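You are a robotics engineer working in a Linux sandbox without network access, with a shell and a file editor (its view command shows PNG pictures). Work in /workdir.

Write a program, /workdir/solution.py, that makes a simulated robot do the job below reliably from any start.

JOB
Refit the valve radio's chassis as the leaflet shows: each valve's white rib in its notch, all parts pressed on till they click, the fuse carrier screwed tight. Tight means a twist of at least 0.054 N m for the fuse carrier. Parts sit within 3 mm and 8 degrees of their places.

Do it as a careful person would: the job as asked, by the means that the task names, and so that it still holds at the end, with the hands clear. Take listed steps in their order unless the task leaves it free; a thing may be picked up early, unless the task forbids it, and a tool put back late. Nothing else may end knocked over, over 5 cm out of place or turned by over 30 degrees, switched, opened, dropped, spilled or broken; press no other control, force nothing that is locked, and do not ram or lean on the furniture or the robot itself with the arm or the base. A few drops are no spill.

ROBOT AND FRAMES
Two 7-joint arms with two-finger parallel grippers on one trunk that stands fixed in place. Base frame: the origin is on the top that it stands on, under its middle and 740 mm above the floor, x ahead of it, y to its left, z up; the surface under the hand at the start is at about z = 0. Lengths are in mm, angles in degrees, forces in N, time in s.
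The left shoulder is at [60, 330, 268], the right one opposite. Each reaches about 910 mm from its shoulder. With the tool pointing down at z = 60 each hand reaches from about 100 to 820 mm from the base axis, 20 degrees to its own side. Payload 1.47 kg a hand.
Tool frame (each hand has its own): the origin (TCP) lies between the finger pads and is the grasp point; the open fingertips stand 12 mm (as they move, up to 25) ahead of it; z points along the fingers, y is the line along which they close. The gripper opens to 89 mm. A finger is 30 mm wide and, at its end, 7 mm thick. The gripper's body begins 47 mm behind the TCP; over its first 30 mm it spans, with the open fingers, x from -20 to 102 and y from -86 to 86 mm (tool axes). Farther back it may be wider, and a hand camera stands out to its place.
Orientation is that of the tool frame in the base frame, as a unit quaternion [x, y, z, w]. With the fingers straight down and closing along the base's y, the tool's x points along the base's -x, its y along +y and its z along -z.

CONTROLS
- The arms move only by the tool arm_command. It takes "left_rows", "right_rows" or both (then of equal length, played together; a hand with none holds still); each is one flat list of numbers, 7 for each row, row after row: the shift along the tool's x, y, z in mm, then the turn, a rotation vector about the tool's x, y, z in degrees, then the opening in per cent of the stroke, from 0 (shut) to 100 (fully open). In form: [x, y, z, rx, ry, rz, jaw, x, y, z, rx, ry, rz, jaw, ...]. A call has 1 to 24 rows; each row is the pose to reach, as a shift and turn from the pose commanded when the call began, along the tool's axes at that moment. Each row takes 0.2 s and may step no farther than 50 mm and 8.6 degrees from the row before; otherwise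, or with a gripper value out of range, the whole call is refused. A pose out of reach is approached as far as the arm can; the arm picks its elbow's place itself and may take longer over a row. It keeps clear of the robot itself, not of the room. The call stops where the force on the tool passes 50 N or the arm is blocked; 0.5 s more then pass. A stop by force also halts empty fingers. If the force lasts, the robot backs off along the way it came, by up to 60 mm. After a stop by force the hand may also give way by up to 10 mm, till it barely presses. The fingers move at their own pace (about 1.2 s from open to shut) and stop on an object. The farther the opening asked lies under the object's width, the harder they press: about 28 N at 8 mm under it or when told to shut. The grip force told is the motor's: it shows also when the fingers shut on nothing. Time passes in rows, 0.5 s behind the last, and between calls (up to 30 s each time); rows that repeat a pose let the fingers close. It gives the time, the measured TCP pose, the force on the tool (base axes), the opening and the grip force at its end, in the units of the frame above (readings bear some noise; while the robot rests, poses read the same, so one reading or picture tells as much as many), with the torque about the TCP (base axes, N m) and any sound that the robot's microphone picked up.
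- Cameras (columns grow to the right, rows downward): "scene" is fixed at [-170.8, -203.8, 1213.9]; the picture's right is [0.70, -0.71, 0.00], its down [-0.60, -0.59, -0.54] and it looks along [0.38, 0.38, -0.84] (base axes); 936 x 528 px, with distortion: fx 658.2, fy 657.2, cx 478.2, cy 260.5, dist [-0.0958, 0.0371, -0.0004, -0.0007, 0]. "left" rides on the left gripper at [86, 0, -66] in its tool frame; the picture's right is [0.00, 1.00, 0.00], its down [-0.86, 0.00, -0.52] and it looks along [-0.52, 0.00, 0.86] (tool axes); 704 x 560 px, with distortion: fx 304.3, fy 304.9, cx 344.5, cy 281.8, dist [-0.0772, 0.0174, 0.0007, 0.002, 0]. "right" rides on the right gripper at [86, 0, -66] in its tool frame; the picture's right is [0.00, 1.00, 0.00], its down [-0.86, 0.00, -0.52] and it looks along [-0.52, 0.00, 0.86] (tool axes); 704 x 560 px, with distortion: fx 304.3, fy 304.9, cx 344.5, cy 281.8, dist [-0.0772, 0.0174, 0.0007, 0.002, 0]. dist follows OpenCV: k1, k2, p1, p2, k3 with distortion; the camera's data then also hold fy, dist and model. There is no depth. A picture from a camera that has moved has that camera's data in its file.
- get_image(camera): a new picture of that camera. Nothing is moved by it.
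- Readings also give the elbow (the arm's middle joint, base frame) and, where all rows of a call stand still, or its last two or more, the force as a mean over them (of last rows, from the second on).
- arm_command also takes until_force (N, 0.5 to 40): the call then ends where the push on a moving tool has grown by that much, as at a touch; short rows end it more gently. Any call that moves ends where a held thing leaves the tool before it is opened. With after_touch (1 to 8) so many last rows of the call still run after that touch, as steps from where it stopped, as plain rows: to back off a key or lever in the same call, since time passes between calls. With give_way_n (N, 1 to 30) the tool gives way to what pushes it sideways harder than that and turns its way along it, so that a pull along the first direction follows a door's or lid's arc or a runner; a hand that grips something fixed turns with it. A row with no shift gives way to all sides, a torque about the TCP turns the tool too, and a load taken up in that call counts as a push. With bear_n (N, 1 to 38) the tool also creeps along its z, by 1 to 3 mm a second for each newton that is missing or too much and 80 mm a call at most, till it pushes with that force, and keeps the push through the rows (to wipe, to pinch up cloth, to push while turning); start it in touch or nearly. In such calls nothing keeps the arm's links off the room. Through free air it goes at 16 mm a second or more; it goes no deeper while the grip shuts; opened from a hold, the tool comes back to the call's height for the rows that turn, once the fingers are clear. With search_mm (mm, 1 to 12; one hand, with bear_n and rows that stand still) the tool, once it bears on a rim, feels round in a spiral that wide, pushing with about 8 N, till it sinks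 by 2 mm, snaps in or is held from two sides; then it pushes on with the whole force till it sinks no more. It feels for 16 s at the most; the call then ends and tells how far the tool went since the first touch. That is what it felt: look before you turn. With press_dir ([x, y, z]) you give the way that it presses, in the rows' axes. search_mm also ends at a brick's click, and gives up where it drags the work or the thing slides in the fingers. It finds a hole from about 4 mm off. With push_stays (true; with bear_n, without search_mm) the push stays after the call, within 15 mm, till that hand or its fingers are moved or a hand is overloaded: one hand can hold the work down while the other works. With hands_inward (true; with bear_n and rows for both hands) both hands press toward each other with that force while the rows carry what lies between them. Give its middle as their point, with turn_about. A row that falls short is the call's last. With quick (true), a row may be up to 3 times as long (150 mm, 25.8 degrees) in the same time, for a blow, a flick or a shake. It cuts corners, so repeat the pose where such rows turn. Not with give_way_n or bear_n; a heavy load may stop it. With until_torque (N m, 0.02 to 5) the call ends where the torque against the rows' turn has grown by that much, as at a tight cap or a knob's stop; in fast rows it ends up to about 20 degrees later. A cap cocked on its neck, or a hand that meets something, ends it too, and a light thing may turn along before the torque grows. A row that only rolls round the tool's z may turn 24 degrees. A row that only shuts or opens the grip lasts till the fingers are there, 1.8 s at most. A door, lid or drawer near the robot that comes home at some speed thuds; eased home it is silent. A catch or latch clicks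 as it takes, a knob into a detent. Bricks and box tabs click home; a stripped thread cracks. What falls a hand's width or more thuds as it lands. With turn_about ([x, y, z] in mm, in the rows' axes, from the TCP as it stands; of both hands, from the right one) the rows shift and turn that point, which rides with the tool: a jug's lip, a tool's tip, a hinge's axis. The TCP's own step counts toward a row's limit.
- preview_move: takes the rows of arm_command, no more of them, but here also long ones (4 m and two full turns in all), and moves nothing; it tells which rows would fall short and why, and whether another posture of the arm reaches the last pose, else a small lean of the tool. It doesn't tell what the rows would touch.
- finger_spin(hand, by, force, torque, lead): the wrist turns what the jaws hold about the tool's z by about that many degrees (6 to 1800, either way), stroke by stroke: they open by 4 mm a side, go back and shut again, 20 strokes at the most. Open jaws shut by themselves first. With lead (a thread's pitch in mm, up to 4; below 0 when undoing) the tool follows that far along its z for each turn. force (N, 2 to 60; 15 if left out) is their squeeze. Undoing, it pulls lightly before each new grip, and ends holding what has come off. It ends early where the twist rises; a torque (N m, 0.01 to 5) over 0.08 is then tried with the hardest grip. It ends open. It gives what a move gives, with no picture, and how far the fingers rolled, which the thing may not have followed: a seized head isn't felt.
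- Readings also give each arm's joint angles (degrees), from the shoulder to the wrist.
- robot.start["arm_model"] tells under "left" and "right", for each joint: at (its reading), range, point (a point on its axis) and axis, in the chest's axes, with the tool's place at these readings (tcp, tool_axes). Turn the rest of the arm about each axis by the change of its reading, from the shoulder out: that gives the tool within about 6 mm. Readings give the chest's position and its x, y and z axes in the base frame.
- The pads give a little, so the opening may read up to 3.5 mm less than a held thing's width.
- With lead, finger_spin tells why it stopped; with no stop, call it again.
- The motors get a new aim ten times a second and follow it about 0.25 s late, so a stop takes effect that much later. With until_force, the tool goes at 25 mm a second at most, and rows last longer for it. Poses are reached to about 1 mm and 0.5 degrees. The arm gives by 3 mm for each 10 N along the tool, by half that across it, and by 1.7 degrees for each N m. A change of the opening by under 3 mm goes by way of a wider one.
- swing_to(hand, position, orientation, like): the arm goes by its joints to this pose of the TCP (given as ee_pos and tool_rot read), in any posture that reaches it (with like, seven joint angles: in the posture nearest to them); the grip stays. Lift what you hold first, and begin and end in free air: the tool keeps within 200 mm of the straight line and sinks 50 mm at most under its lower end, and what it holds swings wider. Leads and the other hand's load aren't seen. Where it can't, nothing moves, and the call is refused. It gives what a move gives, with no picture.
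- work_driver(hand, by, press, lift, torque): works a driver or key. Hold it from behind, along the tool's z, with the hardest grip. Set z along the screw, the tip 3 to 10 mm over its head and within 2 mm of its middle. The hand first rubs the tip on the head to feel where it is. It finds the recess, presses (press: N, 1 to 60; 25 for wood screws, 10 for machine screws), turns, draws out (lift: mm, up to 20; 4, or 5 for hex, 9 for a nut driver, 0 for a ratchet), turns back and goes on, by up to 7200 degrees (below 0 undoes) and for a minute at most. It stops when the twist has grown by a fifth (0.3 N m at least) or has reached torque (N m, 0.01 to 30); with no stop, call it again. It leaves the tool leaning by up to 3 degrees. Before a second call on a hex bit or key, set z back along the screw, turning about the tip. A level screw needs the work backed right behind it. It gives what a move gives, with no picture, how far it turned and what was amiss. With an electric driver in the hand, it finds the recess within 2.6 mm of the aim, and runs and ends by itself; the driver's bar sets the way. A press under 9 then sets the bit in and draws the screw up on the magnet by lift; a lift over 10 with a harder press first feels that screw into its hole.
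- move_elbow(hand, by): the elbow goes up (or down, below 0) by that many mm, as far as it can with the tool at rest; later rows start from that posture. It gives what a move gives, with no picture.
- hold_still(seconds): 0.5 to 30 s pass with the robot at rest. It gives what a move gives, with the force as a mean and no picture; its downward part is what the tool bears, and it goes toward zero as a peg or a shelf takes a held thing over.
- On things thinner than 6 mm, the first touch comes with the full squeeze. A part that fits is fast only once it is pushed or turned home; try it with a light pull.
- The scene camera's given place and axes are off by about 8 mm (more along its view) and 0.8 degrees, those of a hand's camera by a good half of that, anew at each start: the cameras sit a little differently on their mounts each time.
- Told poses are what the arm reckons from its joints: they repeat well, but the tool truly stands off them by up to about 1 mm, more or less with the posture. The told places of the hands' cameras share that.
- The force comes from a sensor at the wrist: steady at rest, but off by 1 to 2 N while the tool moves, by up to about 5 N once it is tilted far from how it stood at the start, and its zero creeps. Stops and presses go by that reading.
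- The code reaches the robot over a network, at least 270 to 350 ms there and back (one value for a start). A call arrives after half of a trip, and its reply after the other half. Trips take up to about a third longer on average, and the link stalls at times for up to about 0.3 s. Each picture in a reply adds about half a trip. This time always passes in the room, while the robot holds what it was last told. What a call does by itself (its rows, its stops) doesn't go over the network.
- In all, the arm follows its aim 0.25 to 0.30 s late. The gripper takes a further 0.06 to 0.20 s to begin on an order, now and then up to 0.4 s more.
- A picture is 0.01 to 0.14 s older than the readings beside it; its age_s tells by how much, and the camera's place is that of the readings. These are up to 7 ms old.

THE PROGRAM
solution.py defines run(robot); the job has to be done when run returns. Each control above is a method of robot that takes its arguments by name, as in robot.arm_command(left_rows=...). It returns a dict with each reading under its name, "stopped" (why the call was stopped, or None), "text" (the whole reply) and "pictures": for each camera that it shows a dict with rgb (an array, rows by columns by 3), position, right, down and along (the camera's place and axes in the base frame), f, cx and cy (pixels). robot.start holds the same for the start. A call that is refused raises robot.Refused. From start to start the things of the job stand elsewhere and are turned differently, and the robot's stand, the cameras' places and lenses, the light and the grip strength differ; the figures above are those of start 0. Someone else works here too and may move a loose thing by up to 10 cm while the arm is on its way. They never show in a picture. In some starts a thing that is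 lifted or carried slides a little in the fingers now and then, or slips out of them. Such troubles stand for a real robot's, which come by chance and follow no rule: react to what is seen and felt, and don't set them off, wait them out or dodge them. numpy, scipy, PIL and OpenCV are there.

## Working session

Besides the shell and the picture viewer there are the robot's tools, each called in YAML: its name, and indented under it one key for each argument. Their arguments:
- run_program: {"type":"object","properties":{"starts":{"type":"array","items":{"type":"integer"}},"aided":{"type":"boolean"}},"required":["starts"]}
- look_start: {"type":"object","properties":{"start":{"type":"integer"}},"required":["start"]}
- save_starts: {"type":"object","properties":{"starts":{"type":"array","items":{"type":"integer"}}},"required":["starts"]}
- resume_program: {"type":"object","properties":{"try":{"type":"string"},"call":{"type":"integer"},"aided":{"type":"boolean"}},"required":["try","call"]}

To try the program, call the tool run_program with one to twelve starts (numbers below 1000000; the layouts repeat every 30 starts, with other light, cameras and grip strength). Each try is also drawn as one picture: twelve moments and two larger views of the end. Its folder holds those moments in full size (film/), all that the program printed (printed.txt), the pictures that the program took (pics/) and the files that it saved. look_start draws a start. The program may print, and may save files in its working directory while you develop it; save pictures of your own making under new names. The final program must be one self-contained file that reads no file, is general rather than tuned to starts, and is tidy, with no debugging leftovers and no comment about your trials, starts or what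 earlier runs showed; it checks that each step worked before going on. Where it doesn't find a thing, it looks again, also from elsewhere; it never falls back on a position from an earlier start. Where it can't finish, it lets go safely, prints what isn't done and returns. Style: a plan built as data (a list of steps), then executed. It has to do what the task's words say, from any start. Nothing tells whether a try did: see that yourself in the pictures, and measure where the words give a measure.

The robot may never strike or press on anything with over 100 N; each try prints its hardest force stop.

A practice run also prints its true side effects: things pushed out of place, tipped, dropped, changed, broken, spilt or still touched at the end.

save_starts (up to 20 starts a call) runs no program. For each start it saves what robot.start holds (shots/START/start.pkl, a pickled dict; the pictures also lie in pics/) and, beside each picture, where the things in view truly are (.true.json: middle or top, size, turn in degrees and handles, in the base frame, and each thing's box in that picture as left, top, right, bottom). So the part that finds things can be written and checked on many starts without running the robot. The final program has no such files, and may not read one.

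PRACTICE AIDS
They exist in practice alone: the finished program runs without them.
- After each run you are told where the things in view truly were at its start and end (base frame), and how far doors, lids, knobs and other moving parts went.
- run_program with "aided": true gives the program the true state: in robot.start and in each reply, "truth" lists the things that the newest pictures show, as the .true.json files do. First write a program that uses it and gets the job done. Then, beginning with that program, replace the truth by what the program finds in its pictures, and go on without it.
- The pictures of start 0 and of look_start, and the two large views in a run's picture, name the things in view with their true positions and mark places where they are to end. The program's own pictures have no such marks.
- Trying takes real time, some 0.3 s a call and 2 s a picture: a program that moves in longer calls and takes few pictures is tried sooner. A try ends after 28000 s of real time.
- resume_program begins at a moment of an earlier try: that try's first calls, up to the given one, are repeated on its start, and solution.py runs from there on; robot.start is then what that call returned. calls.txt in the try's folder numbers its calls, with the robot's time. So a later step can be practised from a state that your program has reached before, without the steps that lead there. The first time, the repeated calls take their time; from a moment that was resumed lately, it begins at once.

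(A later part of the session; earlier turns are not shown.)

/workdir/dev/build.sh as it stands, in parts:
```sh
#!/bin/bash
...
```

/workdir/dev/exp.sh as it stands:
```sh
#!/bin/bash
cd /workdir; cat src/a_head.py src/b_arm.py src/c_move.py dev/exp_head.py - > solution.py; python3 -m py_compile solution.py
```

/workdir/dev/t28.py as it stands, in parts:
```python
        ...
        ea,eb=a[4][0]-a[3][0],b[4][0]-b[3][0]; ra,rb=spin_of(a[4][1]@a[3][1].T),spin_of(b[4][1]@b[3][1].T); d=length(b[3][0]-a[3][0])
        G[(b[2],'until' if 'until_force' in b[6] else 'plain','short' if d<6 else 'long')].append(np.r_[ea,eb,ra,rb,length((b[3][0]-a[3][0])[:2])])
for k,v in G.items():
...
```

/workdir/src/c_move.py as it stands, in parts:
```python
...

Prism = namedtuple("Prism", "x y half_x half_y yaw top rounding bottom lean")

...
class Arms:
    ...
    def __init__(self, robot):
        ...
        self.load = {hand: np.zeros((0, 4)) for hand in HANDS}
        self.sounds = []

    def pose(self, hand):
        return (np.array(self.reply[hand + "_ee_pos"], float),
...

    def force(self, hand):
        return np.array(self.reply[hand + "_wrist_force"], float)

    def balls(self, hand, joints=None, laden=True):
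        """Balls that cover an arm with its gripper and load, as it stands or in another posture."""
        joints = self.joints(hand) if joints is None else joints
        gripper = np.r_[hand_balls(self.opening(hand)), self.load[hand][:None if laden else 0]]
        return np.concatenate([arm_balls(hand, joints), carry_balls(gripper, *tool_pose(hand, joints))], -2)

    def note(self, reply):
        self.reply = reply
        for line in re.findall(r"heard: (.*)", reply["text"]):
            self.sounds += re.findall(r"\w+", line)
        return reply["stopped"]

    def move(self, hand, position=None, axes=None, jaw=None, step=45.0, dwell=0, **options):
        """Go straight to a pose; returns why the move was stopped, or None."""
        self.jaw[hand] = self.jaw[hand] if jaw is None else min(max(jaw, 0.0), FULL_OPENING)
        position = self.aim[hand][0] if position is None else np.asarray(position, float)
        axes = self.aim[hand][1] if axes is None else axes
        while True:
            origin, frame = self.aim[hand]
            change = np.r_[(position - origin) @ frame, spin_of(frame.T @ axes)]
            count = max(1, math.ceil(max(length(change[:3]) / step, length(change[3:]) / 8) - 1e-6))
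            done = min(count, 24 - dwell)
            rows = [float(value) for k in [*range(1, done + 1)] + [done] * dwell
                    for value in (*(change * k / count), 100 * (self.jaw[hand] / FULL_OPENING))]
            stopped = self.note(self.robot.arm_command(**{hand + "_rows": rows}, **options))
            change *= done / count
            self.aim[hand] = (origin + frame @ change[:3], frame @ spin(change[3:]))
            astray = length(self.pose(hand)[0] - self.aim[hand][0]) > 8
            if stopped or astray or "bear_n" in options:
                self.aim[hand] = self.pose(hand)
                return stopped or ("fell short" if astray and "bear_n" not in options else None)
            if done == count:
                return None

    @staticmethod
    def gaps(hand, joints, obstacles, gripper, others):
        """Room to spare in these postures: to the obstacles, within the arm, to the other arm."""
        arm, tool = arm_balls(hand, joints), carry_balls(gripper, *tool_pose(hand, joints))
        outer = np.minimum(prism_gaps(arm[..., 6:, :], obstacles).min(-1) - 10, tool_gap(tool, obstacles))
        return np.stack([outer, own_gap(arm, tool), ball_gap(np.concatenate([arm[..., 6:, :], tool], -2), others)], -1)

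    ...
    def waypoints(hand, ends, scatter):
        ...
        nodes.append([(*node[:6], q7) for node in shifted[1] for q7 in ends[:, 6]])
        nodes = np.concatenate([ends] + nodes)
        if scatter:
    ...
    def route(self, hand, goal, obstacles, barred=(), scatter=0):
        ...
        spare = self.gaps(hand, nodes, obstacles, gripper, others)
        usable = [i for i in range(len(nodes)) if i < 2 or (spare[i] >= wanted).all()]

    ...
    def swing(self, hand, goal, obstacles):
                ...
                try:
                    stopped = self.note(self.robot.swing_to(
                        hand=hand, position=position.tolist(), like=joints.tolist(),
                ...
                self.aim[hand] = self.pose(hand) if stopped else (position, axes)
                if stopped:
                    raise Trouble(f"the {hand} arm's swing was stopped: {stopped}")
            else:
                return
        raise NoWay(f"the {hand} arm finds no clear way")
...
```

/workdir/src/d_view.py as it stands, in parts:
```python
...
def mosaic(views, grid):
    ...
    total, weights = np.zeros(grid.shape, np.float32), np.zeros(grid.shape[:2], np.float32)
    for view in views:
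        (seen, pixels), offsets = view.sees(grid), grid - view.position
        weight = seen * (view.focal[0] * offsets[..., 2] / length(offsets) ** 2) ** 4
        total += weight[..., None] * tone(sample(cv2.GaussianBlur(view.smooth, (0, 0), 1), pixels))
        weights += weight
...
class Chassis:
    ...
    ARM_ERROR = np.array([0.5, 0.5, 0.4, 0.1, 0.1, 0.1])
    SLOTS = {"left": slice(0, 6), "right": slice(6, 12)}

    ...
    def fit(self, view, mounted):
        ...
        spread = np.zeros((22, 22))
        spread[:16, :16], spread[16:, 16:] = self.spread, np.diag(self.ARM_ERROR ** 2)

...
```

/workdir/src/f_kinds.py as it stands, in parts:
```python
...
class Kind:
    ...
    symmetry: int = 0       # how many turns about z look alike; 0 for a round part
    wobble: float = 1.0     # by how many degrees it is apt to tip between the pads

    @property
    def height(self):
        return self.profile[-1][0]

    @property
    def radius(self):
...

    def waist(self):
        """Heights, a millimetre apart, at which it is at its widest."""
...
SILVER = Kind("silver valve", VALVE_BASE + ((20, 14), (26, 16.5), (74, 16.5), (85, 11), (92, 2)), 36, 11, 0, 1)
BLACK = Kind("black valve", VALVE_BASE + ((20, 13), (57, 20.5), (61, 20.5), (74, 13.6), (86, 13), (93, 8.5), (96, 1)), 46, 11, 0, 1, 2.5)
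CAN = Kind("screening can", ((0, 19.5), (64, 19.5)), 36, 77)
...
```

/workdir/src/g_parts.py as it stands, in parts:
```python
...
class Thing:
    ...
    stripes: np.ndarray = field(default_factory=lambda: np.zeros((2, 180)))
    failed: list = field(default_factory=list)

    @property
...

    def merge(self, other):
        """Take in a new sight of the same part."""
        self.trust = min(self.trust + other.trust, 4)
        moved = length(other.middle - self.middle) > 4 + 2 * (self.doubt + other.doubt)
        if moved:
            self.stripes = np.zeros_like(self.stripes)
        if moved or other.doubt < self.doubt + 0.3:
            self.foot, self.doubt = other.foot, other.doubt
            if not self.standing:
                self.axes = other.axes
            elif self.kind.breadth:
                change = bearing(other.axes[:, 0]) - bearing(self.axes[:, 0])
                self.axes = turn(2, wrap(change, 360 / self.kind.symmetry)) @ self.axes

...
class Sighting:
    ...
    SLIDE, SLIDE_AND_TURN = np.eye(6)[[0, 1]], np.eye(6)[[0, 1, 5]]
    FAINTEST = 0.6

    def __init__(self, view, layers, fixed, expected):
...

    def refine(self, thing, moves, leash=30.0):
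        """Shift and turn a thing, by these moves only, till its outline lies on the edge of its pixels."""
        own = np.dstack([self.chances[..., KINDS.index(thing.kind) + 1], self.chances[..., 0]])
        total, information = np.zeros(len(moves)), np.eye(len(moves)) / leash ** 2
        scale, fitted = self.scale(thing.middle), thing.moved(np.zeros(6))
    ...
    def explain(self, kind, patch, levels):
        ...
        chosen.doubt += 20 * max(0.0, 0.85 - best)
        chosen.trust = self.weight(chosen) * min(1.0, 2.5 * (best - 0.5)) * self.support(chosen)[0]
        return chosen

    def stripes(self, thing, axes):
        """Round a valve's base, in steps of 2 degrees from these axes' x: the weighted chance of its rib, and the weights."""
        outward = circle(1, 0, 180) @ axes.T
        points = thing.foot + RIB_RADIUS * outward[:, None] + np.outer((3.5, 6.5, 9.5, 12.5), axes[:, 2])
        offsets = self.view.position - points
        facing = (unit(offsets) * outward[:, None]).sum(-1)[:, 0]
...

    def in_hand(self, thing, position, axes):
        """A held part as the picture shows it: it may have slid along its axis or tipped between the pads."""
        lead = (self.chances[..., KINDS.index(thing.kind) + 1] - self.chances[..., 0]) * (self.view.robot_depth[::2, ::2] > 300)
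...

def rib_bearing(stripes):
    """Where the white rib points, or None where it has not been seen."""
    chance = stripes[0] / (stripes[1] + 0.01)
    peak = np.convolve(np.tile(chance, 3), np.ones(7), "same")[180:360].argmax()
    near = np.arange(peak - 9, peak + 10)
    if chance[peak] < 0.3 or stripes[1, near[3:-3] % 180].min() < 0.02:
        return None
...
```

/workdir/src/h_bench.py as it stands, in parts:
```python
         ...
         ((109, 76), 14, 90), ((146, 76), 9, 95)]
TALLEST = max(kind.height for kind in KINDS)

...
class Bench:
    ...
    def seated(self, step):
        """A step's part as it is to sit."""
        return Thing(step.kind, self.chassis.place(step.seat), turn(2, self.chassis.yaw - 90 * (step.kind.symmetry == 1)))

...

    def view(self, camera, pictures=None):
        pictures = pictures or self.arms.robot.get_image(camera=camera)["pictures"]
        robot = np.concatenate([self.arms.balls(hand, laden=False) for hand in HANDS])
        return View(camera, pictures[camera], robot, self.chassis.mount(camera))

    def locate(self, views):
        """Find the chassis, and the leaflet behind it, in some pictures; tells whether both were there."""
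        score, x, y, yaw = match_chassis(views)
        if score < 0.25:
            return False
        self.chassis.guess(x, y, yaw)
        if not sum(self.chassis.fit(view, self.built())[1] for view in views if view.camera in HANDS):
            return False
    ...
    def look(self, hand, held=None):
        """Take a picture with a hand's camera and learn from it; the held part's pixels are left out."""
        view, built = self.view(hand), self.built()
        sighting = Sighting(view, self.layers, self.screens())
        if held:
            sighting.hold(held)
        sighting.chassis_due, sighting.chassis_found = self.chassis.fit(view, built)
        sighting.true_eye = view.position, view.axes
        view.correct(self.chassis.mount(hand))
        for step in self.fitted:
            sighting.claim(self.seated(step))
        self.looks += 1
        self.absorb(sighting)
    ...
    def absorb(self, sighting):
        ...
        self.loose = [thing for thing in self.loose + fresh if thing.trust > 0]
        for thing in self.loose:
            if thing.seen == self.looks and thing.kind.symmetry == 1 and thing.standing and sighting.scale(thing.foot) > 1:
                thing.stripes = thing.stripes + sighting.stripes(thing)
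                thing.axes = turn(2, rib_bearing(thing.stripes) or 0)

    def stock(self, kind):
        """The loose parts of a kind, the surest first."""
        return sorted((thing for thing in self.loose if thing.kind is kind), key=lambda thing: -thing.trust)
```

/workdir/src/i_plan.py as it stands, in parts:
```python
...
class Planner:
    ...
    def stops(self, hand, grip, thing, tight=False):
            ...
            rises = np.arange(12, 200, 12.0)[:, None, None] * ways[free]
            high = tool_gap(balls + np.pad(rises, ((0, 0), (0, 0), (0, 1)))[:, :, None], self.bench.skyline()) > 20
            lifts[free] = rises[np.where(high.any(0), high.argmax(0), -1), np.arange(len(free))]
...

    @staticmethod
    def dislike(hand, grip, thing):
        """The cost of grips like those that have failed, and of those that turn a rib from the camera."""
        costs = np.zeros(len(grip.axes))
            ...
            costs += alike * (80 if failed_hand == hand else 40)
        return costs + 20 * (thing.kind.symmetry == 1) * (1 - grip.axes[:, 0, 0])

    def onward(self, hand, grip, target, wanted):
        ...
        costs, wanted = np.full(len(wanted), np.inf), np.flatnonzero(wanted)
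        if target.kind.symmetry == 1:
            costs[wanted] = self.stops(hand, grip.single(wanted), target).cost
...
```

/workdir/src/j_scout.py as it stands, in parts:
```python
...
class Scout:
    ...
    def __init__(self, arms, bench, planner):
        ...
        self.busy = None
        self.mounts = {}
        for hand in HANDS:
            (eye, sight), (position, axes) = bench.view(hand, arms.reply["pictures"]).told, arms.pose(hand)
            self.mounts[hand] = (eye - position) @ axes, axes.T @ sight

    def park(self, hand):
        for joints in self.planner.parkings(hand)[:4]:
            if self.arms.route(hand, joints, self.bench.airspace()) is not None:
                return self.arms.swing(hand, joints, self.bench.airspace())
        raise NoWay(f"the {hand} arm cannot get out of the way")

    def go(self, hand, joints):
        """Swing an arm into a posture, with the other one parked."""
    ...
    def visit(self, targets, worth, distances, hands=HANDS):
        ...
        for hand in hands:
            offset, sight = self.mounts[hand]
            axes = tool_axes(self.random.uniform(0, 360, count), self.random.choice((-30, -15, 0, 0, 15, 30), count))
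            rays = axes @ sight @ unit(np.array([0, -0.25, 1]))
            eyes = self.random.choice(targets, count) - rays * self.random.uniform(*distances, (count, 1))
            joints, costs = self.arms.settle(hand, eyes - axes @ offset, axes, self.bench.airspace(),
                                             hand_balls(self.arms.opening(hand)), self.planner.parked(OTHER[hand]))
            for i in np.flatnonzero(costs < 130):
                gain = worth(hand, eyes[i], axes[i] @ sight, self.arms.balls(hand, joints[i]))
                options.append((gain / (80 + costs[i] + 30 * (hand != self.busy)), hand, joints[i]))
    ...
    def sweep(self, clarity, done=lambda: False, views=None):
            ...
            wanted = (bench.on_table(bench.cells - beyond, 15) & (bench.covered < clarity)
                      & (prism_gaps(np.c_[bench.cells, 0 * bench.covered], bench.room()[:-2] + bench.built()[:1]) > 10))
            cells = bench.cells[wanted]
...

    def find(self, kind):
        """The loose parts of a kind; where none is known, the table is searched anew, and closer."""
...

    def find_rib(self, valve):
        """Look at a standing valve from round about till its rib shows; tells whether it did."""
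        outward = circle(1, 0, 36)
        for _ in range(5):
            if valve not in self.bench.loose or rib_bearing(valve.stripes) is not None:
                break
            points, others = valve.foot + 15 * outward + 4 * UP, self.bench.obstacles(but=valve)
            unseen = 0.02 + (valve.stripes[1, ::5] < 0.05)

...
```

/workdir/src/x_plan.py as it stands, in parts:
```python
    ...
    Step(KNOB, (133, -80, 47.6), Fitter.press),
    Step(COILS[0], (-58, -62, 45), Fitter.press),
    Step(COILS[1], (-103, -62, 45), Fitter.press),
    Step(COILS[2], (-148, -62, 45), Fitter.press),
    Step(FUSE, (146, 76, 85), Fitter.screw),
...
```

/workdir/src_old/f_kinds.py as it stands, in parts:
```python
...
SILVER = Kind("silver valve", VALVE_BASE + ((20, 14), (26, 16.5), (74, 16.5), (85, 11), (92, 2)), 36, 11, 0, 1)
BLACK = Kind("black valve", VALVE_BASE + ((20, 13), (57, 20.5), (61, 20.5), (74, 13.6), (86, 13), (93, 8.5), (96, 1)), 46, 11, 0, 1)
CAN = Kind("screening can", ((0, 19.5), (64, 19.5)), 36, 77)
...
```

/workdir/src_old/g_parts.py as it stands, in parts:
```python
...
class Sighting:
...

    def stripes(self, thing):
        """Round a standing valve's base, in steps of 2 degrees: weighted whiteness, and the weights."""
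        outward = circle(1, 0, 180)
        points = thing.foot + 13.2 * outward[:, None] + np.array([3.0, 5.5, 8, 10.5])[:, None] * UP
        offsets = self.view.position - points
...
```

```bash
cd /workdir; rm -rf src_old; cp -r src src_old; python3 - <<'EOF'
import re
def sub(path, old, new, count=1):
    s=open(path).read()
    assert s.count(old)>=1, (path, old[:60])
    open(path,'w').write(s.replace(old,new,count))
def between(path, a, b, new):
    s=open(path).read(); i=s.index(a); j=s.index(b,i) if b else len(s)
    open(path,'w').write(s[:i]+new+s[j:])

# ---- arms
f='src/c_move.py'
sub(f,'''        self.sounds = []

    def pose''','''        self.trail = {hand: [self.joints(hand)] for hand in HANDS}
        self.sounds = []

    def pose''')
between(f,'    def force(self, hand):','    @staticmethod\n    def gaps','''    def balls(self, hand, joints=None, laden=True):
        """Balls that cover an arm with its gripper and load, as it stands or in another posture."""
        joints = self.joints(hand) if joints is None else joints
        gripper = np.r_[hand_balls(self.opening(hand)), self.load[hand][:None if laden else 0]]
        return np.concatenate([arm_balls(hand, joints), carry_balls(gripper, *tool_pose(hand, joints))], -2)

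    def note(self, hand, reply):
        """Take in the reply to a move; each sound is kept with where the arm was before and after."""
        before, self.reply = self.balls(hand), reply
        for sound in re.findall(r"\\w+", " ".join(re.findall(r"heard: (.*)", reply["text"]))):
            self.sounds.append((sound, np.r_[before, self.balls(hand)]))
        return reply["stopped"]

    def astray(self, hand, shift, angle):
        (position, axes), (aimed_at, aimed_along) = self.pose(hand), self.aim[hand]
        return length(position - aimed_at) > shift or length(spin_of(axes.T @ aimed_along)) > angle

    def move(self, hand, position=None, axes=None, jaw=None, step=45.0, dwell=0, **options):
        """Go straight to a pose; returns why the move was stopped, or None."""
        self.jaw[hand] = self.jaw[hand] if jaw is None else min(max(jaw, 0.0), FULL_OPENING)
        position = self.aim[hand][0] if position is None else np.asarray(position, float)
        axes = self.aim[hand][1] if axes is None else axes
        while True:
            origin, frame = self.aim[hand]
            change = np.r_[(position - origin) @ frame, spin_of(frame.T @ axes)]
            count = max(1, math.ceil(max(length(change[:3]) / step, length(change[3:]) / 8) - 1e-6))
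            done = min(count, 24 - dwell)
            rows = [float(value) for k in [*range(1, done + 1)] + [done] * dwell
                    for value in (*(change * k / count), 100 * (self.jaw[hand] / FULL_OPENING))]
            stopped = self.note(hand, self.robot.arm_command(**{hand + "_rows": rows}, **options))
            change *= done / count
            self.aim[hand] = (origin + frame @ change[:3], frame @ spin(change[3:]))
            if not stopped and "bear_n" not in options and ("out of reach" in self.reply["text"] or self.astray(hand, 8, 4)):
                stopped = FELL_SHORT
            if stopped or "bear_n" in options or self.astray(hand, 1.5, 0.7):
                self.aim[hand] = self.pose(hand)
            if stopped or done == count:
                return stopped

''')
sub(f,'''Prism = namedtuple''','''FELL_SHORT = "the arm fell short"
Prism = namedtuple''')
sub(f,'''    @staticmethod
    def waypoints(hand, ends, scatter):
        """The two ends of a swing, and postures that it may go by."""''','''    def waypoints(self, hand, ends, scatter):
        """The two ends of a swing, and postures that it may go by."""''')
sub(f,"nodes = np.concatenate([ends] + nodes)","nodes = np.concatenate([ends, self.trail[hand][-10:]] + nodes)")
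sub(f,"usable = [i for i in range(len(nodes)) if i < 2 or (spare[i] >= wanted).all()]","usable = [i for i in range(len(nodes)) if i < 2 or (spare[i] >= wanted - (scatter > 0) * 10).all()]")
sub(f,"stopped = self.note(self.robot.swing_to(","stopped = self.note(hand, self.robot.swing_to(")
sub(f,'''                if stopped:
                    raise Trouble(f"the {hand} arm's swing was stopped: {stopped}")
''','''                if stopped:
                    raise Trouble(f"the {hand} arm's swing was stopped: {stopped}")
                self.trail[hand].append(joints)
''')

# ---- chassis
f='src/d_view.py'
sub(f,'''    SLOTS = {''','''    CREEP = np.r_[np.zeros(12), 0.03, 0.03, 0, 0.005]
    SLOTS = {''')
sub(f,"spread[:16, :16], spread[16:, 16:] = self.spread, np.diag(self.ARM_ERROR ** 2)","spread[:16, :16], spread[16:, 16:] = self.spread + np.diag(self.CREEP ** 2), np.diag(self.ARM_ERROR ** 2)")

# ---- kinds
f='src/f_kinds.py'
sub(f,"    wobble: float = 1.0     # by how many degrees it is apt to tip between the pads\n","")
sub(f,"46, 11, 0, 1, 2.5)","46, 11, 0, 1)")

# ---- parts
f='src/g_parts.py'
between(f,'\n    def in_hand(','\n\ndef rib_bearing','')
sub(f,"def refine(self, thing, moves, leash=30.0):","def refine(self, thing, moves):")
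s=open(f).read().replace("/ leash ** 2","/ self.LEASH ** 2").replace("    FAINTEST = 0.6\n","    FAINTEST, LEASH = 0.6, 30.0\n"); open(f,'w').write(s)
sub(f,'''    def stripes(self, thing, axes):
        """Round a valve's base, in steps of 2 degrees from these axes' x: the weighted chance of its rib, and the weights."""
        outward = circle(1, 0, 180) @ axes.T
        points = thing.foot + RIB_RADIUS * outward[:, None] + np.outer((3.5, 6.5, 9.5, 12.5), axes[:, 2])
''','''    def stripes(self, thing):
        """Round a standing valve's base, in steps of 2 degrees: the weighted chance of its rib, and the weights."""
        outward = circle(1, 0, 180)
        points = thing.foot + RIB_RADIUS * outward[:, None] + np.outer((3.5, 6.5, 9.5, 12.5), UP)
''')
sub(f,"if chance[peak] < 0.3 or stripes[1, near[3:-3] % 180].min() < 0.02:","if chance[peak] < 0.55 or stripes[1, near[3:-3] % 180].min() < 0.08:")
sub(f,'''        chosen.trust = self.weight(chosen) * min(1.0, 2.5 * (best - 0.5)) * self.support(chosen)[0]
''','''        chosen.trust = self.weight(chosen) * min(1.0, 2.5 * (best - 0.5)) * self.support(chosen)[0]
        if kind.keyed and chosen.standing and self.scale(chosen.foot) > 1:
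            chosen.stripes = self.stripes(chosen)
''')
sub(f,'''    failed: list = field(default_factory=list)
''','''    failed: list = field(default_factory=list)      # the hands and tool axes with which it has been tried
    misfits: list = field(default_factory=list)     # the steps in whose place it sits without a click
''')
between(f,'    def merge(self, other):','\n\n# -----','''    def merge(self, other):
        """Take in a new sight of the same part."""
        self.trust = min(self.trust + other.trust, 4)
        moved = length(other.middle - self.middle) > 4 + 2 * (self.doubt + other.doubt)
        self.stripes = other.stripes + self.stripes * (not moved)
        if moved or other.doubt < self.doubt + 0.3:
            self.foot, self.doubt = other.foot, other.doubt
            if not self.standing:
                self.axes = other.axes
            elif self.kind.breadth:
                change = bearing(other.axes[:, 0]) - bearing(self.axes[:, 0])
                self.axes = turn(2, wrap(change, 360 / self.kind.symmetry)) @ self.axes
''')
f='src/f_kinds.py'
sub(f,'''    def waist(self):''','''    @property
    def keyed(self):
        return self.symmetry == 1

    def waist(self):''')
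for f in ('src/i_plan.py','src/h_bench.py'):
    s=open(f).read()
    s=s.replace("(thing.kind.symmetry == 1)","thing.kind.keyed").replace("target.kind.symmetry == 1","target.kind.keyed").replace("(step.kind.symmetry == 1)","step.kind.keyed")
    open(f,'w').write(s)
sub('src/i_plan.py',"self.bench.skyline()) > 20","self.bench.skyline()) > 24")

# ---- bench
f='src/h_bench.py'
sub(f,"TALLEST = max","CAMERA = np.array([86.4, 0, -66.3])\nTALLEST = max")
between(f,'    def view(self, camera','    def locate','''    def view(self, camera, pictures=None):
        picture = (pictures or self.arms.robot.get_image(camera=camera)["pictures"])[camera]
        if camera in HANDS:
            position, axes = self.arms.pose(camera)
            picture = {**picture, "position": position + axes @ CAMERA}
        robot = np.concatenate([self.arms.balls(hand, laden=False) for hand in HANDS])
        return View(camera, picture, robot, self.chassis.mount(camera))

''')
sub(f,'''        for view in views:
            view.correct(self.chassis.mount(view.camera))
        if self.leaflet is None:''','''        for view in views:
            view.correct(self.chassis.mount(view.camera))
        self.cells[:, 2] = 20 + PLATE_TOP * (self.off_chassis(self.cells) < 0)
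        if self.leaflet is None:''')
sub(f,'''        view, built = self.view(hand), self.built()
        sighting = Sighting(view, self.layers, self.screens())
''','''        view, seated = self.view(hand), [self.seated(step) for step in self.fitted]
        sighting = Sighting(view, self.layers, self.screens(), self.loose + seated + [held] * bool(held))
''')
sub(f,"self.chassis.fit(view, built)","self.chassis.fit(view, self.built())")
sub(f,'''        for step in self.fitted:
            sighting.claim(self.seated(step))
''','''        for thing in seated:
            sighting.claim(thing)
''')
between(f,'''        for thing in self.loose:
            if thing.seen == self.looks and''',None,'''        for thing in self.loose:
            if thing.kind.keyed and thing.standing:
                thing.axes = turn(2, rib_bearing(thing.stripes) or 0)

    def stock(self, kind):
        """The loose parts of a kind, the surest first."""
        return sorted((thing for thing in self.loose if thing.kind is kind), key=lambda thing: -thing.trust)

    def loosen(self, balls):
        """Count the snapped part that these balls touch as loose again, standing in its place."""
        gaps = {step: prism_gaps(balls, [self.seated(step).prism()]).min() for step in self.fitted if step.kind is not FUSE}
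        if gaps and min(gaps.values()) < 6:
            step = min(gaps, key=gaps.get)
            thing = self.seated(step)
            thing.trust = 4
            thing.stripes = np.array([abs(wrap(np.arange(0, 360, 2) - bearing(thing.axes[:, 0]))) < 7, np.ones(180)])
            self.fitted.remove(step)
            self.loose.append(thing)
''')

# ---- scout
f='src/j_scout.py'
sub(f,'''        self.mounts = {}
        for hand in HANDS:
            (eye, sight), (position, axes) = bench.view(hand, arms.reply["pictures"]).told, arms.pose(hand)
            self.mounts[hand] = (eye - position) @ axes, axes.T @ sight
''','''        self.sights = {hand: arms.pose(hand)[1].T @ bench.view(hand, arms.reply["pictures"]).axes for hand in HANDS}
''')
sub(f,"            offset, sight = self.mounts[hand]\n","            sight = self.sights[hand]\n")
sub(f,'''            joints, costs = self.arms.settle(hand, eyes - axes @ offset, axes, self.bench.airspace(),
                                             hand_balls(self.arms.opening(hand)), self.planner.parked(OTHER[hand]))
            for i in np.flatnonzero(costs < 130):
''','''            positions = eyes - axes @ CAMERA
            joints, costs = self.arms.settle(hand, positions, axes, self.bench.airspace(),
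                                             hand_balls(self.arms.opening(hand)), self.planner.parked(OTHER[hand]))
            behind_mast = (positions[:, 0] < 120) & (positions[:, 1] * SHOULDER[hand][1] < 0)
            for i in np.flatnonzero((costs < 130) & ~behind_mast):
''')
sub(f,"bench.room()[:-2] + bench.built()[:1]) > 10))","bench.room()[:-2] + bench.screens()) > 10))")
between(f,'    def find(self, kind):','    def find_rib','''    def find(self, kind, count):
        """So many loose parts of a kind; where fewer are known, the table is searched anew, and closer."""
        def enough():
            return len(self.bench.stock(kind)) >= count

        for clarity in (0.58, 0.8, 1.0):
            if not enough():
                self.bench.covered[:] = 0
                self.sweep(clarity, done=enough)
        return self.bench.stock(kind)[:count]

''')
sub(f,"unseen = 0.02 + (valve.stripes[1, ::5] < 0.05)","unseen = 0.02 + (valve.stripes[1, ::5] < 0.1) * (1 + 9 * (valve.stripes[0] > 0.5 * valve.stripes[1] + 1e-3)[::5])")
sub(f,"for _ in range(5):\n            if valve not in","for _ in range(7):\n            if valve not in")
EOF
cat > src/k_job.py <<'EOF'


# ---------------------------------------------------------------- handling the parts

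class Fitter:
    """Carries out the steps: picks a part up, brings it to its place, makes it fast and checks it."""

    SQUEEZE = 12        # how far under a part's width the fingers are told to close
    SLIDE = 26          # how far a part may have slid down between them

    def __init__(self, robot):
        self.robot, self.arms = robot, Arms(robot)
        self.bench = Bench(self.arms)
        self.planner = Planner(self.arms, self.bench)
        self.scout = Scout(self.arms, self.bench, self.planner)
        self.hand = self.part = self.grip = self.way_up = None
        self.fast = False

    def held(self):
        return self.grip.part(self.part.kind, *self.arms.pose(self.hand))

    def hold(self, part, grip):
        """Note what the hand holds; the swings allow for its sliding."""
        self.clicked()
        self.part, self.grip, self.fast = part, grip, False
        self.arms.load[self.hand] = np.zeros((0, 4))
        if part:
            load = grip.part(part.kind, np.zeros(3), np.eye(3))
            self.arms.load[self.hand] = np.r_[load.balls(), load.balls()[:1] - np.r_[15 * load.axes[:, 2], 0]]

    def clicked(self):
        """Whether the held part has clicked home; a pop that is not its own is that of a part beside it."""
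        while self.arms.sounds:
            sound, balls = self.arms.sounds.pop(0)
            if sound == "snap":
                self.fast = self.part is not None
            elif sound == "pop" and self.fast:
                self.fast = False
            elif sound == "pop":
                self.bench.loosen(balls)
        return self.fast

    def check_grip(self):
        if self.arms.opening(self.hand) < self.arms.jaw[self.hand] + 2.5:
            name = self.part.kind.name
            self.hold(None, None)
            raise Trouble(f"the {name} has slipped out of the fingers")

    def hover(self, position, stop):
        """Swing to the stop above a tool position."""
        self.scout.go(self.hand, stop.joints)
        self.way_up = position[2] + stop.lift[2], stop.lift

    def rise(self):
        """Back into free air, the way the hand came down."""
        if self.way_up is not None:
            (level, lift), position = self.way_up, self.arms.aim[self.hand][0]
            self.way_up = None
            if position[2] < level - 2:
                self.arms.move(self.hand, position + lift * (level - position[2]) / lift[2], step=20)
        self.clicked()

    def let_go(self):
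        self.arms.move(self.hand, jaw=self.grip.width + 2 * FINGER_ROOM)
        self.hold(None, None)

    def close_in(self, thing, grip, stop):
        """Bring the open fingers round a loose part, looking at it from above and again from near."""
        arms, bench, planned = self.arms, self.bench, grip.tool(thing)
        thing.failed.append((self.hand, planned[1]))
        self.hover(planned[0], stop)
        arms.move(self.hand, jaw=grip.width + 2 * FINGER_ROOM, dwell=2)
        tips = carry_balls(hand_balls(grip.width), *planned)[len(BODY_BALLS):] @ (0, 0, 1, -1)
        near = min(thing.prism().top - tips.min() + 8, stop.lift[2])
        for height, pace in ((near, {"step": 15, "dwell": 1}), (0, {"step": 4, "until_force": 4})):
            plain, shown = bench.look(self.hand).support(thing)
            if thing.seen != bench.looks and (height or thing not in bench.loose or plain * (1 - shown) > 0.2):
                thing.trust -= 1
                raise Trouble(f"the {thing.kind.name} is not seen where it was")
            position, axes = grip.tool(thing)
            if (length(position - planned[0]) > 12 or length(spin_of(axes.T @ planned[1])) > 20
                    or tool_gap(carry_balls(squeezed(grip.width), position, axes), bench.obstacles(but=thing)) < -1):
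                thing.failed.pop()
                raise Trouble(f"things round the {thing.kind.name} are not as they were")
            if arms.move(self.hand, position + height * stop.lift / stop.lift[2], axes, **pace):
                raise Trouble(f"the hand does not get down to the {thing.kind.name}")

    def pick(self, thing, hand, grip, stop):
        """Grip a loose part and lift it."""
        arms, self.hand = self.arms, hand
        self.close_in(thing, grip, stop)
        position = (arms.pose(hand)[0] - thing.foot) @ thing.axes
        position -= grip.axes[:, 1] * (position @ grip.axes[:, 1])
        arms.move(hand, jaw=grip.width - self.SQUEEZE)
        if not -4 < (closed := arms.opening(hand)) - grip.width < 2.5:
            arms.move(hand, jaw=grip.width + 2 * FINGER_ROOM)
            raise Trouble(f"the fingers closed to {closed} mm, not on the {thing.kind.name}")
        self.bench.loose.remove(thing)
        self.hold(thing, grip._replace(position=position))
        self.fast = True    # a part taken from its socket may pop as it comes up
        self.rise()
        self.fast = False
        self.check_grip()

    def bring(self, target, stop):
        """Carry the held part over a target and look at that."""
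        self.hover(self.grip.tool(target)[0], stop)
        self.check_grip()
        return self.bench.look(self.hand, self.held())

    def lower(self, target, entry):
        """Let the held part down on a target till it touches."""
        position, axes = self.grip.tool(target)
        stopped = (self.arms.move(self.hand, position + (entry + 4) * UP, axes, step=5, until_force=4)
                   or self.arms.move(self.hand, position - 8 * UP, axes, step=2.5, until_force=4))
        self.check_grip()
        if stopped == FELL_SHORT or self.short_of(target) > entry + self.SLIDE:
            raise Trouble(f"the {target.kind.name} does not get down to its place")

    def short_of(self, target):
        return self.held().foot[2] - target.foot[2]

    def set_down(self, near):
        """Stand the held part on a free spot that the given hand reaches well, or else back where it was."""
        part = self.part
        spots = [spot for spot in self.planner.spots(self.hand, near) if length(spot - part.foot) > 40]
        for spot in spots[:12] + [part.foot * (1, 1, 0)] + self.planner.spots(self.hand, self.hand)[:12]:
            way = self.planner.putting(self.hand, self.grip, Thing(part.kind, spot, np.eye(3)), np.arange(0, 360, 15))
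            if way is None or not self.scout.can_go(self.hand, way[1].joints):
                continue
            target = way[0]
            self.bring(*way)
            if self.planner.clearance(self.grip.turned([0]), target, UP[None]) > 0:
                self.lower(target, 4)
                self.let_go()
                self.rise()
                target.doubt, target.trust, target.misfits = 3, 2, part.misfits
                self.bench.loose.append(target)
                self.bench.look(self.hand)
                return
        raise Trouble(f"there is no free spot for the {part.kind.name}")

    def fit(self, step, turned, stop):
        """Bring the held part over its place, make it fast there, and check it in a picture."""
        bench, yaw = self.bench, bearing(turned.axes[:, 0]) - self.bench.chassis.yaw
        sighting = self.bring(turned, stop)
        if sighting.chassis_due > 100 and not sighting.chassis_found:
            self.rise()
            self.scout.find_chassis([])
            raise Trouble("the chassis was not seen where it had been")
        target = Thing(step.kind, sighting.as_told(bench.chassis.place(step.seat)), turn(2, bench.chassis.yaw + yaw))
        self.lower(target, step.kind.entry)
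        if not step.finish(self, target):
            self.part.misfits.append(step)
            return self.rise()
        bench.fitted.append(step)
        self.rise()
        plain, shown = bench.look(self.hand).support(bench.seated(step))
        if plain > 0.5 and shown < 0.3 and step in bench.fitted:
            bench.fitted.remove(step)
            raise Trouble(f"the {step.kind.name} is not seen in its place")
        return None

    def feel(self, force):
        """Bear down, feeling round for the socket."""
        down = -self.arms.aim[self.hand][1][2]
        self.arms.move(self.hand, dwell=3, bear_n=force, press_dir=down.tolist(), search_mm=3)
        self.check_grip()

    def press(self, target):
        """Work a part into its socket till it clicks, and let go."""
        touch = self.short_of(target)
        for force in (8, 10, 12):
            if not self.clicked():
                self.feel(force)
        if self.clicked():
            self.let_go()
        elif target.kind.keyed or self.short_of(target) > max(touch - 3, 3) or not self.press_top(target):
            raise Trouble(f"the {target.kind.name} does not click home")
        return True

    def press_top(self, target):
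        """Let go of a part that sticks in its socket and push on its top with shut fingers; tells whether it clicked."""
        arms, hand, way_up = self.arms, self.hand, self.way_up
        tips = carry_balls(hand_balls(0), np.zeros(3), arms.aim[hand][1])
        tip = tips[tips[:, 2] < tips[:, 2].min() + 1].mean(0)
        top = target.foot + (target.kind.height + tip[3]) * UP - tip[:3]
        self.let_go()
        self.rise()
        self.way_up = way_up
        arms.move(hand, jaw=0)
        arms.move(hand, top + (target.kind.entry + 3) * UP, step=5, until_force=4)
        for force in (12, 22):
            arms.move(hand, top - 10 * UP, step=1.5, until_force=force)
            if any(sound == "snap" for sound, _ in arms.sounds):
                return True
        return False

    def cover(self, target):
        """Slip a can over a valve and let go if it clicks; each can clicks in just one of the places."""
        for force in (6, 8, 8):
            if not self.clicked() and self.short_of(target) > 2.5:
                self.feel(force)
        if not self.clicked() and self.short_of(target) <= 2.5:
            self.arms.move(self.hand, self.arms.aim[self.hand][0] - 6 * UP, step=1.5, until_force=7)
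        clicked = self.clicked()
        if any(thing.overlaps(target) for thing in self.bench.loose):
            raise Trouble("the valve under the can has come loose")
        if clicked:
            self.let_go()
        elif self.short_of(target) > 2.5:
            raise Trouble(f"the {target.kind.name} does not go down over its valve")
        return clicked

    def screw(self, target):
        """Drop the carrier into its holder and turn it till it is tight."""
        arms, hand = self.arms, self.hand
        for force in (6, 6):
            if self.short_of(target) > 4.5:
                self.feel(force)
        if self.short_of(target) > 4.5:
            raise Trouble(f"the {target.kind.name} does not enter its holder")
        tight = False
        for _ in range(4):
            arms.note(hand, self.robot.finger_spin(hand=hand, by=360, force=22, torque=0.09, lead=1.0))
            arms.aim[hand] = arms.pose(hand)
            tight = "rose to the torque" in arms.reply["text"]
            if tight or arms.reply["stopped"]:
                break
        self.let_go()
        if not tight:
            raise Trouble(f"the {target.kind.name} does not get tight")
        return True

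    def fetch(self, places):
        """Get a part for one of these like places into a hand that can fit it, or do one thing toward that."""
        planner, kind = self.planner, places[0].kind
        stock = self.scout.find(kind, len(places))
        if not stock:
            raise Trouble(f"no {kind.name} is to be seen")
        for thing in stock:
            if all(step in thing.misfits for step in places):
                thing.misfits.clear()
        pitches = (0,) if places[0].finish is Fitter.screw else PITCHES
        for thing in stock:
            if thing.standing and (not kind.keyed or self.scout.find_rib(thing)):
                target = self.bench.seated(next(step for step in places if step not in thing.misfits))
                if way := planner.fetching(thing, target, pitches, self.scout.busy):
                    return self.pick(thing, *way)
        if stock[0] not in self.bench.loose:
            return None
        for group in (lambda: stock, lambda: planner.hindrances(stock[0], self.scout.busy)):
            for thing in group():
                if way := planner.shifting(thing, self.scout.busy):
                    self.pick(thing, *way)
                    return self.set_down(self.nearer(places[0]))
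        raise Trouble(f"no hand can get at the {kind.name}")

    def nearer(self, step):
        return min(HANDS, key=lambda hand: length(self.bench.chassis.place(step.seat) - SHOULDER[hand]))

    def advance(self, places):
        """One go at filling one of these like places."""
        if self.part:
            self.set_down(self.nearer(places[0]))
        self.fetch(places)
        for step in places:
            if self.part and step not in self.part.misfits:
                way = self.planner.putting(self.hand, self.grip, self.bench.seated(step), like_turns(step.kind))
                if way:
                    self.fit(step, *way)

    def wind_up(self):
        """Put down what is still held and take both hands away."""
        self.rise()
        if self.part:
            self.set_down(self.hand)
        for hand in HANDS:
            self.scout.park(hand)
EOF
python3 - <<'EOF'
f='/workdir/src/x_plan.py'; s=open(f).read()
s=s.replace("45), Fitter.press),\n    Step(CAN, (-15, 12, 45), Fitter.press),\n    Step(CAN, (105, 12, 45), Fitter.press)","45), Fitter.cover),\n    Step(CAN, (-15, 12, 45), Fitter.cover),\n    Step(CAN, (105, 12, 45), Fitter.cover)")
s=s[:s.index('\n\ndef run')]+'''PATIENCE = 14       # goes in a row that fit no further part, before the job is given up


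def open_steps(fitter):
    return [step for step in PLAN if step not in fitter.bench.fitted]


def attempt(fitter, action, *arguments):
    """Run an action; after a trouble, tell of it and bring the hand back up."""
    try:
        action(*arguments)
        return True
    except (Trouble, fitter.robot.Refused) as trouble:
        print("trouble:", trouble)
        fitter.rise()
        return False


def execute(fitter):
    """Work through the plan in its order; places for like parts are filled in any order."""
    goes, fewest = 0, len(PLAN)
    while goes < PATIENCE and (steps := open_steps(fitter)):
        attempt(fitter, fitter.advance, [step for step in steps if step.kind is steps[0].kind])
        left = len(open_steps(fitter))
        goes, fewest = 0 if left < fewest else goes + 1, min(left, fewest)


def run(robot):
    fitter = Fitter(robot)
    if any(attempt(fitter, fitter.scout.survey) for _ in range(3)):
        execute(fitter)
    any(attempt(fitter, fitter.wind_up) for _ in range(3))
    for step in open_steps(fitter):
        print(f"not done: the {step.kind.name} at {step.seat[:2]} on the chassis")
    print(f"{len(fitter.bench.fitted)} of {len(PLAN)} parts are fitted")
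'''
open(f,'w').write(s)
f='/workdir/src/j_scout.py'; s=open(f).read()
s=s.replace('''    def go(self, hand, joints):''','''    def can_go(self, hand, joints):
        return self.arms.route(hand, joints, self.bench.airspace()) is not None

    def go(self, hand, joints):''').replace("if self.arms.route(hand, joints, self.bench.airspace()) is not None:\n                return self.arms.swing","if self.can_go(hand, joints):\n                return self.arms.swing")
open(f,'w').write(s)
EOF
head -c 300 src/y_net.py; dev/build.sh
```

```text
# ---------------------------------------------------------------- the network's layers: taps, inputs, outputs; its weights

NETWORK_SHAPE = {
    "stem": (1, 48, 16), "e1": (9, 16, 16), "d2": (1, 64, 24), "e2": (9, 24, 24),
    "d3": (1, 96, 32), "e3": (9, 32, 32), "d4": (1, 128, 44), "e4": (9, 4159030 solution.py
```

```bash
cd /workdir; wc -l src/*.py; sed -n 25,70p src/x_plan.py; grep -n "can_go" src/*.py; sed -n 1,40p dev/labels.py
```

```text
    19 src/a_head.py
   197 src/b_arm.py
   214 src/c_move.py
   272 src/d_view.py
    45 src/e_room.py
    59 src/f_kinds.py
   318 src/g_parts.py
   182 src/h_bench.py
   191 src/i_plan.py
   142 src/j_scout.py
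   279 src/k_job.py
    63 src/x_plan.py
   482 src/y_net.py
  2463 total
    Step(CAN, (-135, 12, 45), Fitter.cover),
    Step(CAN, (-15, 12, 45), Fitter.cover),
    Step(CAN, (105, 12, 45), Fitter.cover),
]
PATIENCE = 14       # goes in a row that fit no further part, before the job is given up


def open_steps(fitter):
    return [step for step in PLAN if step not in fitter.bench.fitted]


def attempt(fitter, action, *arguments):
    """Run an action; after a trouble, tell of it and bring the hand back up."""
    try:
        action(*arguments)
        return True
    except (Trouble, fitter.robot.Refused) as trouble:
        print("trouble:", trouble)
        fitter.rise()
        return False


def execute(fitter):
    """Work through the plan in its order; places for like parts are filled in any order."""
    goes, fewest = 0, len(PLAN)
    while goes < PATIENCE and (steps := open_steps(fitter)):
        attempt(fitter, fitter.advance, [step for step in steps if step.kind is steps[0].kind])
        left = len(open_steps(fitter))
        goes, fewest = 0 if left < fewest else goes + 1, min(left, fewest)


def run(robot):
    fitter = Fitter(robot)
    if any(attempt(fitter, fitter.scout.survey) for _ in range(3)):
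        execute(fitter)
    any(attempt(fitter, fitter.wind_up) for _ in range(3))
    for step in open_steps(fitter):
        print(f"not done: the {step.kind.name} at {step.seat[:2]} on the chassis")
    print(f"{len(fitter.bench.fitted)} of {len(PLAN)} parts are fitted")
src/j_scout.py:16:            if self.can_go(hand, joints):
src/j_scout.py:20:    def can_go(self, hand, joints):
src/k_job.py:129:            if way is None or not self.scout.can_go(self.hand, way[1].joints):
from lab0 import *
import os
ROOM=json.load(open('/workdir/dev/room.json')); PARTS=json.load(open('/workdir/dev/parts.json'))
def kind_of(name):
    name=name.replace(' wave','')
    return [k for k in KINDS if k.name.endswith(name)][0]
def truth_pose(t):
    k=kind_of(t['name']); c=np.array(t['centre'],float)
    A=turn(2,t['yaw']-(90 if k.symmetry==1 else 0))
    return k,c-A[:,2]*k.height/2,A
def box_hit(eye,P,c,yaw,lo,hi):
    R=turn(2,yaw) if np.isscalar(yaw) else yaw; o=(eye-c)@R; d=(P-eye)@R; d[abs(d)<1e-9]=1e-9; a=(np.array(lo)-o)/d; b=(np.array(hi)-o)/d
    tn=np.minimum(a,b).max(-1); tf=np.maximum(a,b).min(-1); return (tn<tf)&(tn<1-1.5/length(d))&(tf>0)
RIB=((11.5,-2,0),(15.2,2,17))
def render(w,things,chs,leaf,balls,tool,stubs=(),weights=None):
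    """things: (kind,foot,axes,hide_below). labels: class, height, ignore"""
    H,Wd=w.rgb.shape[:2]; cls=np.zeros((H,Wd),'u1'); hgt=np.zeros((H,Wd),'u1'); ign=np.zeros((H,Wd),'u1'); zb=np.full((H,Wd),1e9,'f4'); cen=[]; rib=np.zeros((H,Wd),bool); inst=np.full((H,Wd),-1)
    for ti,(k,foot,A,*rest) in enumerate(things):
        R=k.rings(32)@A.T+foot; loc=(R.reshape(-1,3)-w.position)@w.axes
        if (loc[:,2]<.35*length(loc)).any(): continue
        px=w.project(R); lo=np.maximum(px.min((0,1)).astype(int)-10,0); hi=np.minimum(px.max((0,1)).astype(int)+11,(Wd,H))
        if (hi<=lo).any(): continue
        m=np.zeros(((hi-lo)[::-1]*4),'u1'); q=((px-lo+.5)*4-.5)*16
        for a,b in zip(q,q[1:]): cv2.fillConvexPoly(m,cv2.convexHull(np.r_[a,b].round().astype('i4')),255,8,4)
        m=cv2.resize(m,None,fx=.25,fy=.25,interpolation=cv2.INTER_AREA)>150; mr=np.zeros_like(m)
        if k.symmetry==1:
            q=((w.project(np.array(list(itertools.product(*zip(*RIB))))@A.T+foot)-lo+.5)*4-.5)*16; mr=np.zeros(((hi-lo)[::-1]*4),'u1'); cv2.fillConvexPoly(mr,cv2.convexHull(q.round().astype('i4')),255,8,4); mr=cv2.resize(mr,None,fx=.25,fy=.25,interpolation=cv2.INTER_AREA)>130
        r,c=np.nonzero(m|mr); body,onrib=m[r,c],mr[r,c]
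        if not len(r): continue
        r+=lo[1]; c+=lo[0]; d=w.rays(np.c_[c,r]); mid=foot+A[:,2]*k.height/2; rad=np.hypot(k.height/2,np.hypot(k.radius,k.breadth))+1
        ts=(length(mid-w.position)+np.arange(-rad,rad,1.)).astype('f4'); X=((w.position-foot)@A).astype('f4')+(d@A).astype('f4')[:,None]*ts[:,None]
        pz,pr=np.array(k.profile).T; rr=np.interp(X[...,2],pz,pr)
        out=np.maximum(abs(X[...,0])-rr,abs(X[...,1])-k.breadth) if k.breadth else np.hypot(X[...,0],X[...,1])-rr
        out=np.maximum(out,abs(X[...,2]-k.height/2)-k.height/2); i=(out<=np.maximum(out.min(1,keepdims=True),0)).argmax(1); t=ts[i]; z=X[np.arange(len(i)),i,2]; P=w.position+d*t[:,None]
        if onrib.any(): onrib&=~body|box_hit(w.position,P+d*1.5,foot,A,*RIB)
        occ=box_hit(w.position,P,chs[:3],chs[3],(-174.5,-107,0),(174.5,107,44.5))|box_hit(w.position,P,chs[:3],chs[3],(89,51,0),(167,101,81))|box_hit(w.position,P,np.zeros(3),0,(-110,-30,88),(70,30,105))
        if rest and rest[0]: occ|=rest[0](P,z)
        L=turn(2,leaf[2]); o=(w.position-[leaf[0],leaf[1],0])@L; e=(P-w.position)@L; nrm=np.array([267,0,-152.]); s=-(o@nrm)/(e@nrm); Q=o+e*s[:,None]; occ|=(s>0)&(s<1)&(abs(Q[:,1])<210)&(Q[:,2]>0)&(Q[:,2]<267)
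        may=box_hit(w.position,P,np.array([leaf[0],leaf[1],0]),leaf[2],(100,-200,0),(200,200,170))
        for c0,rr0,top in stubs:
```

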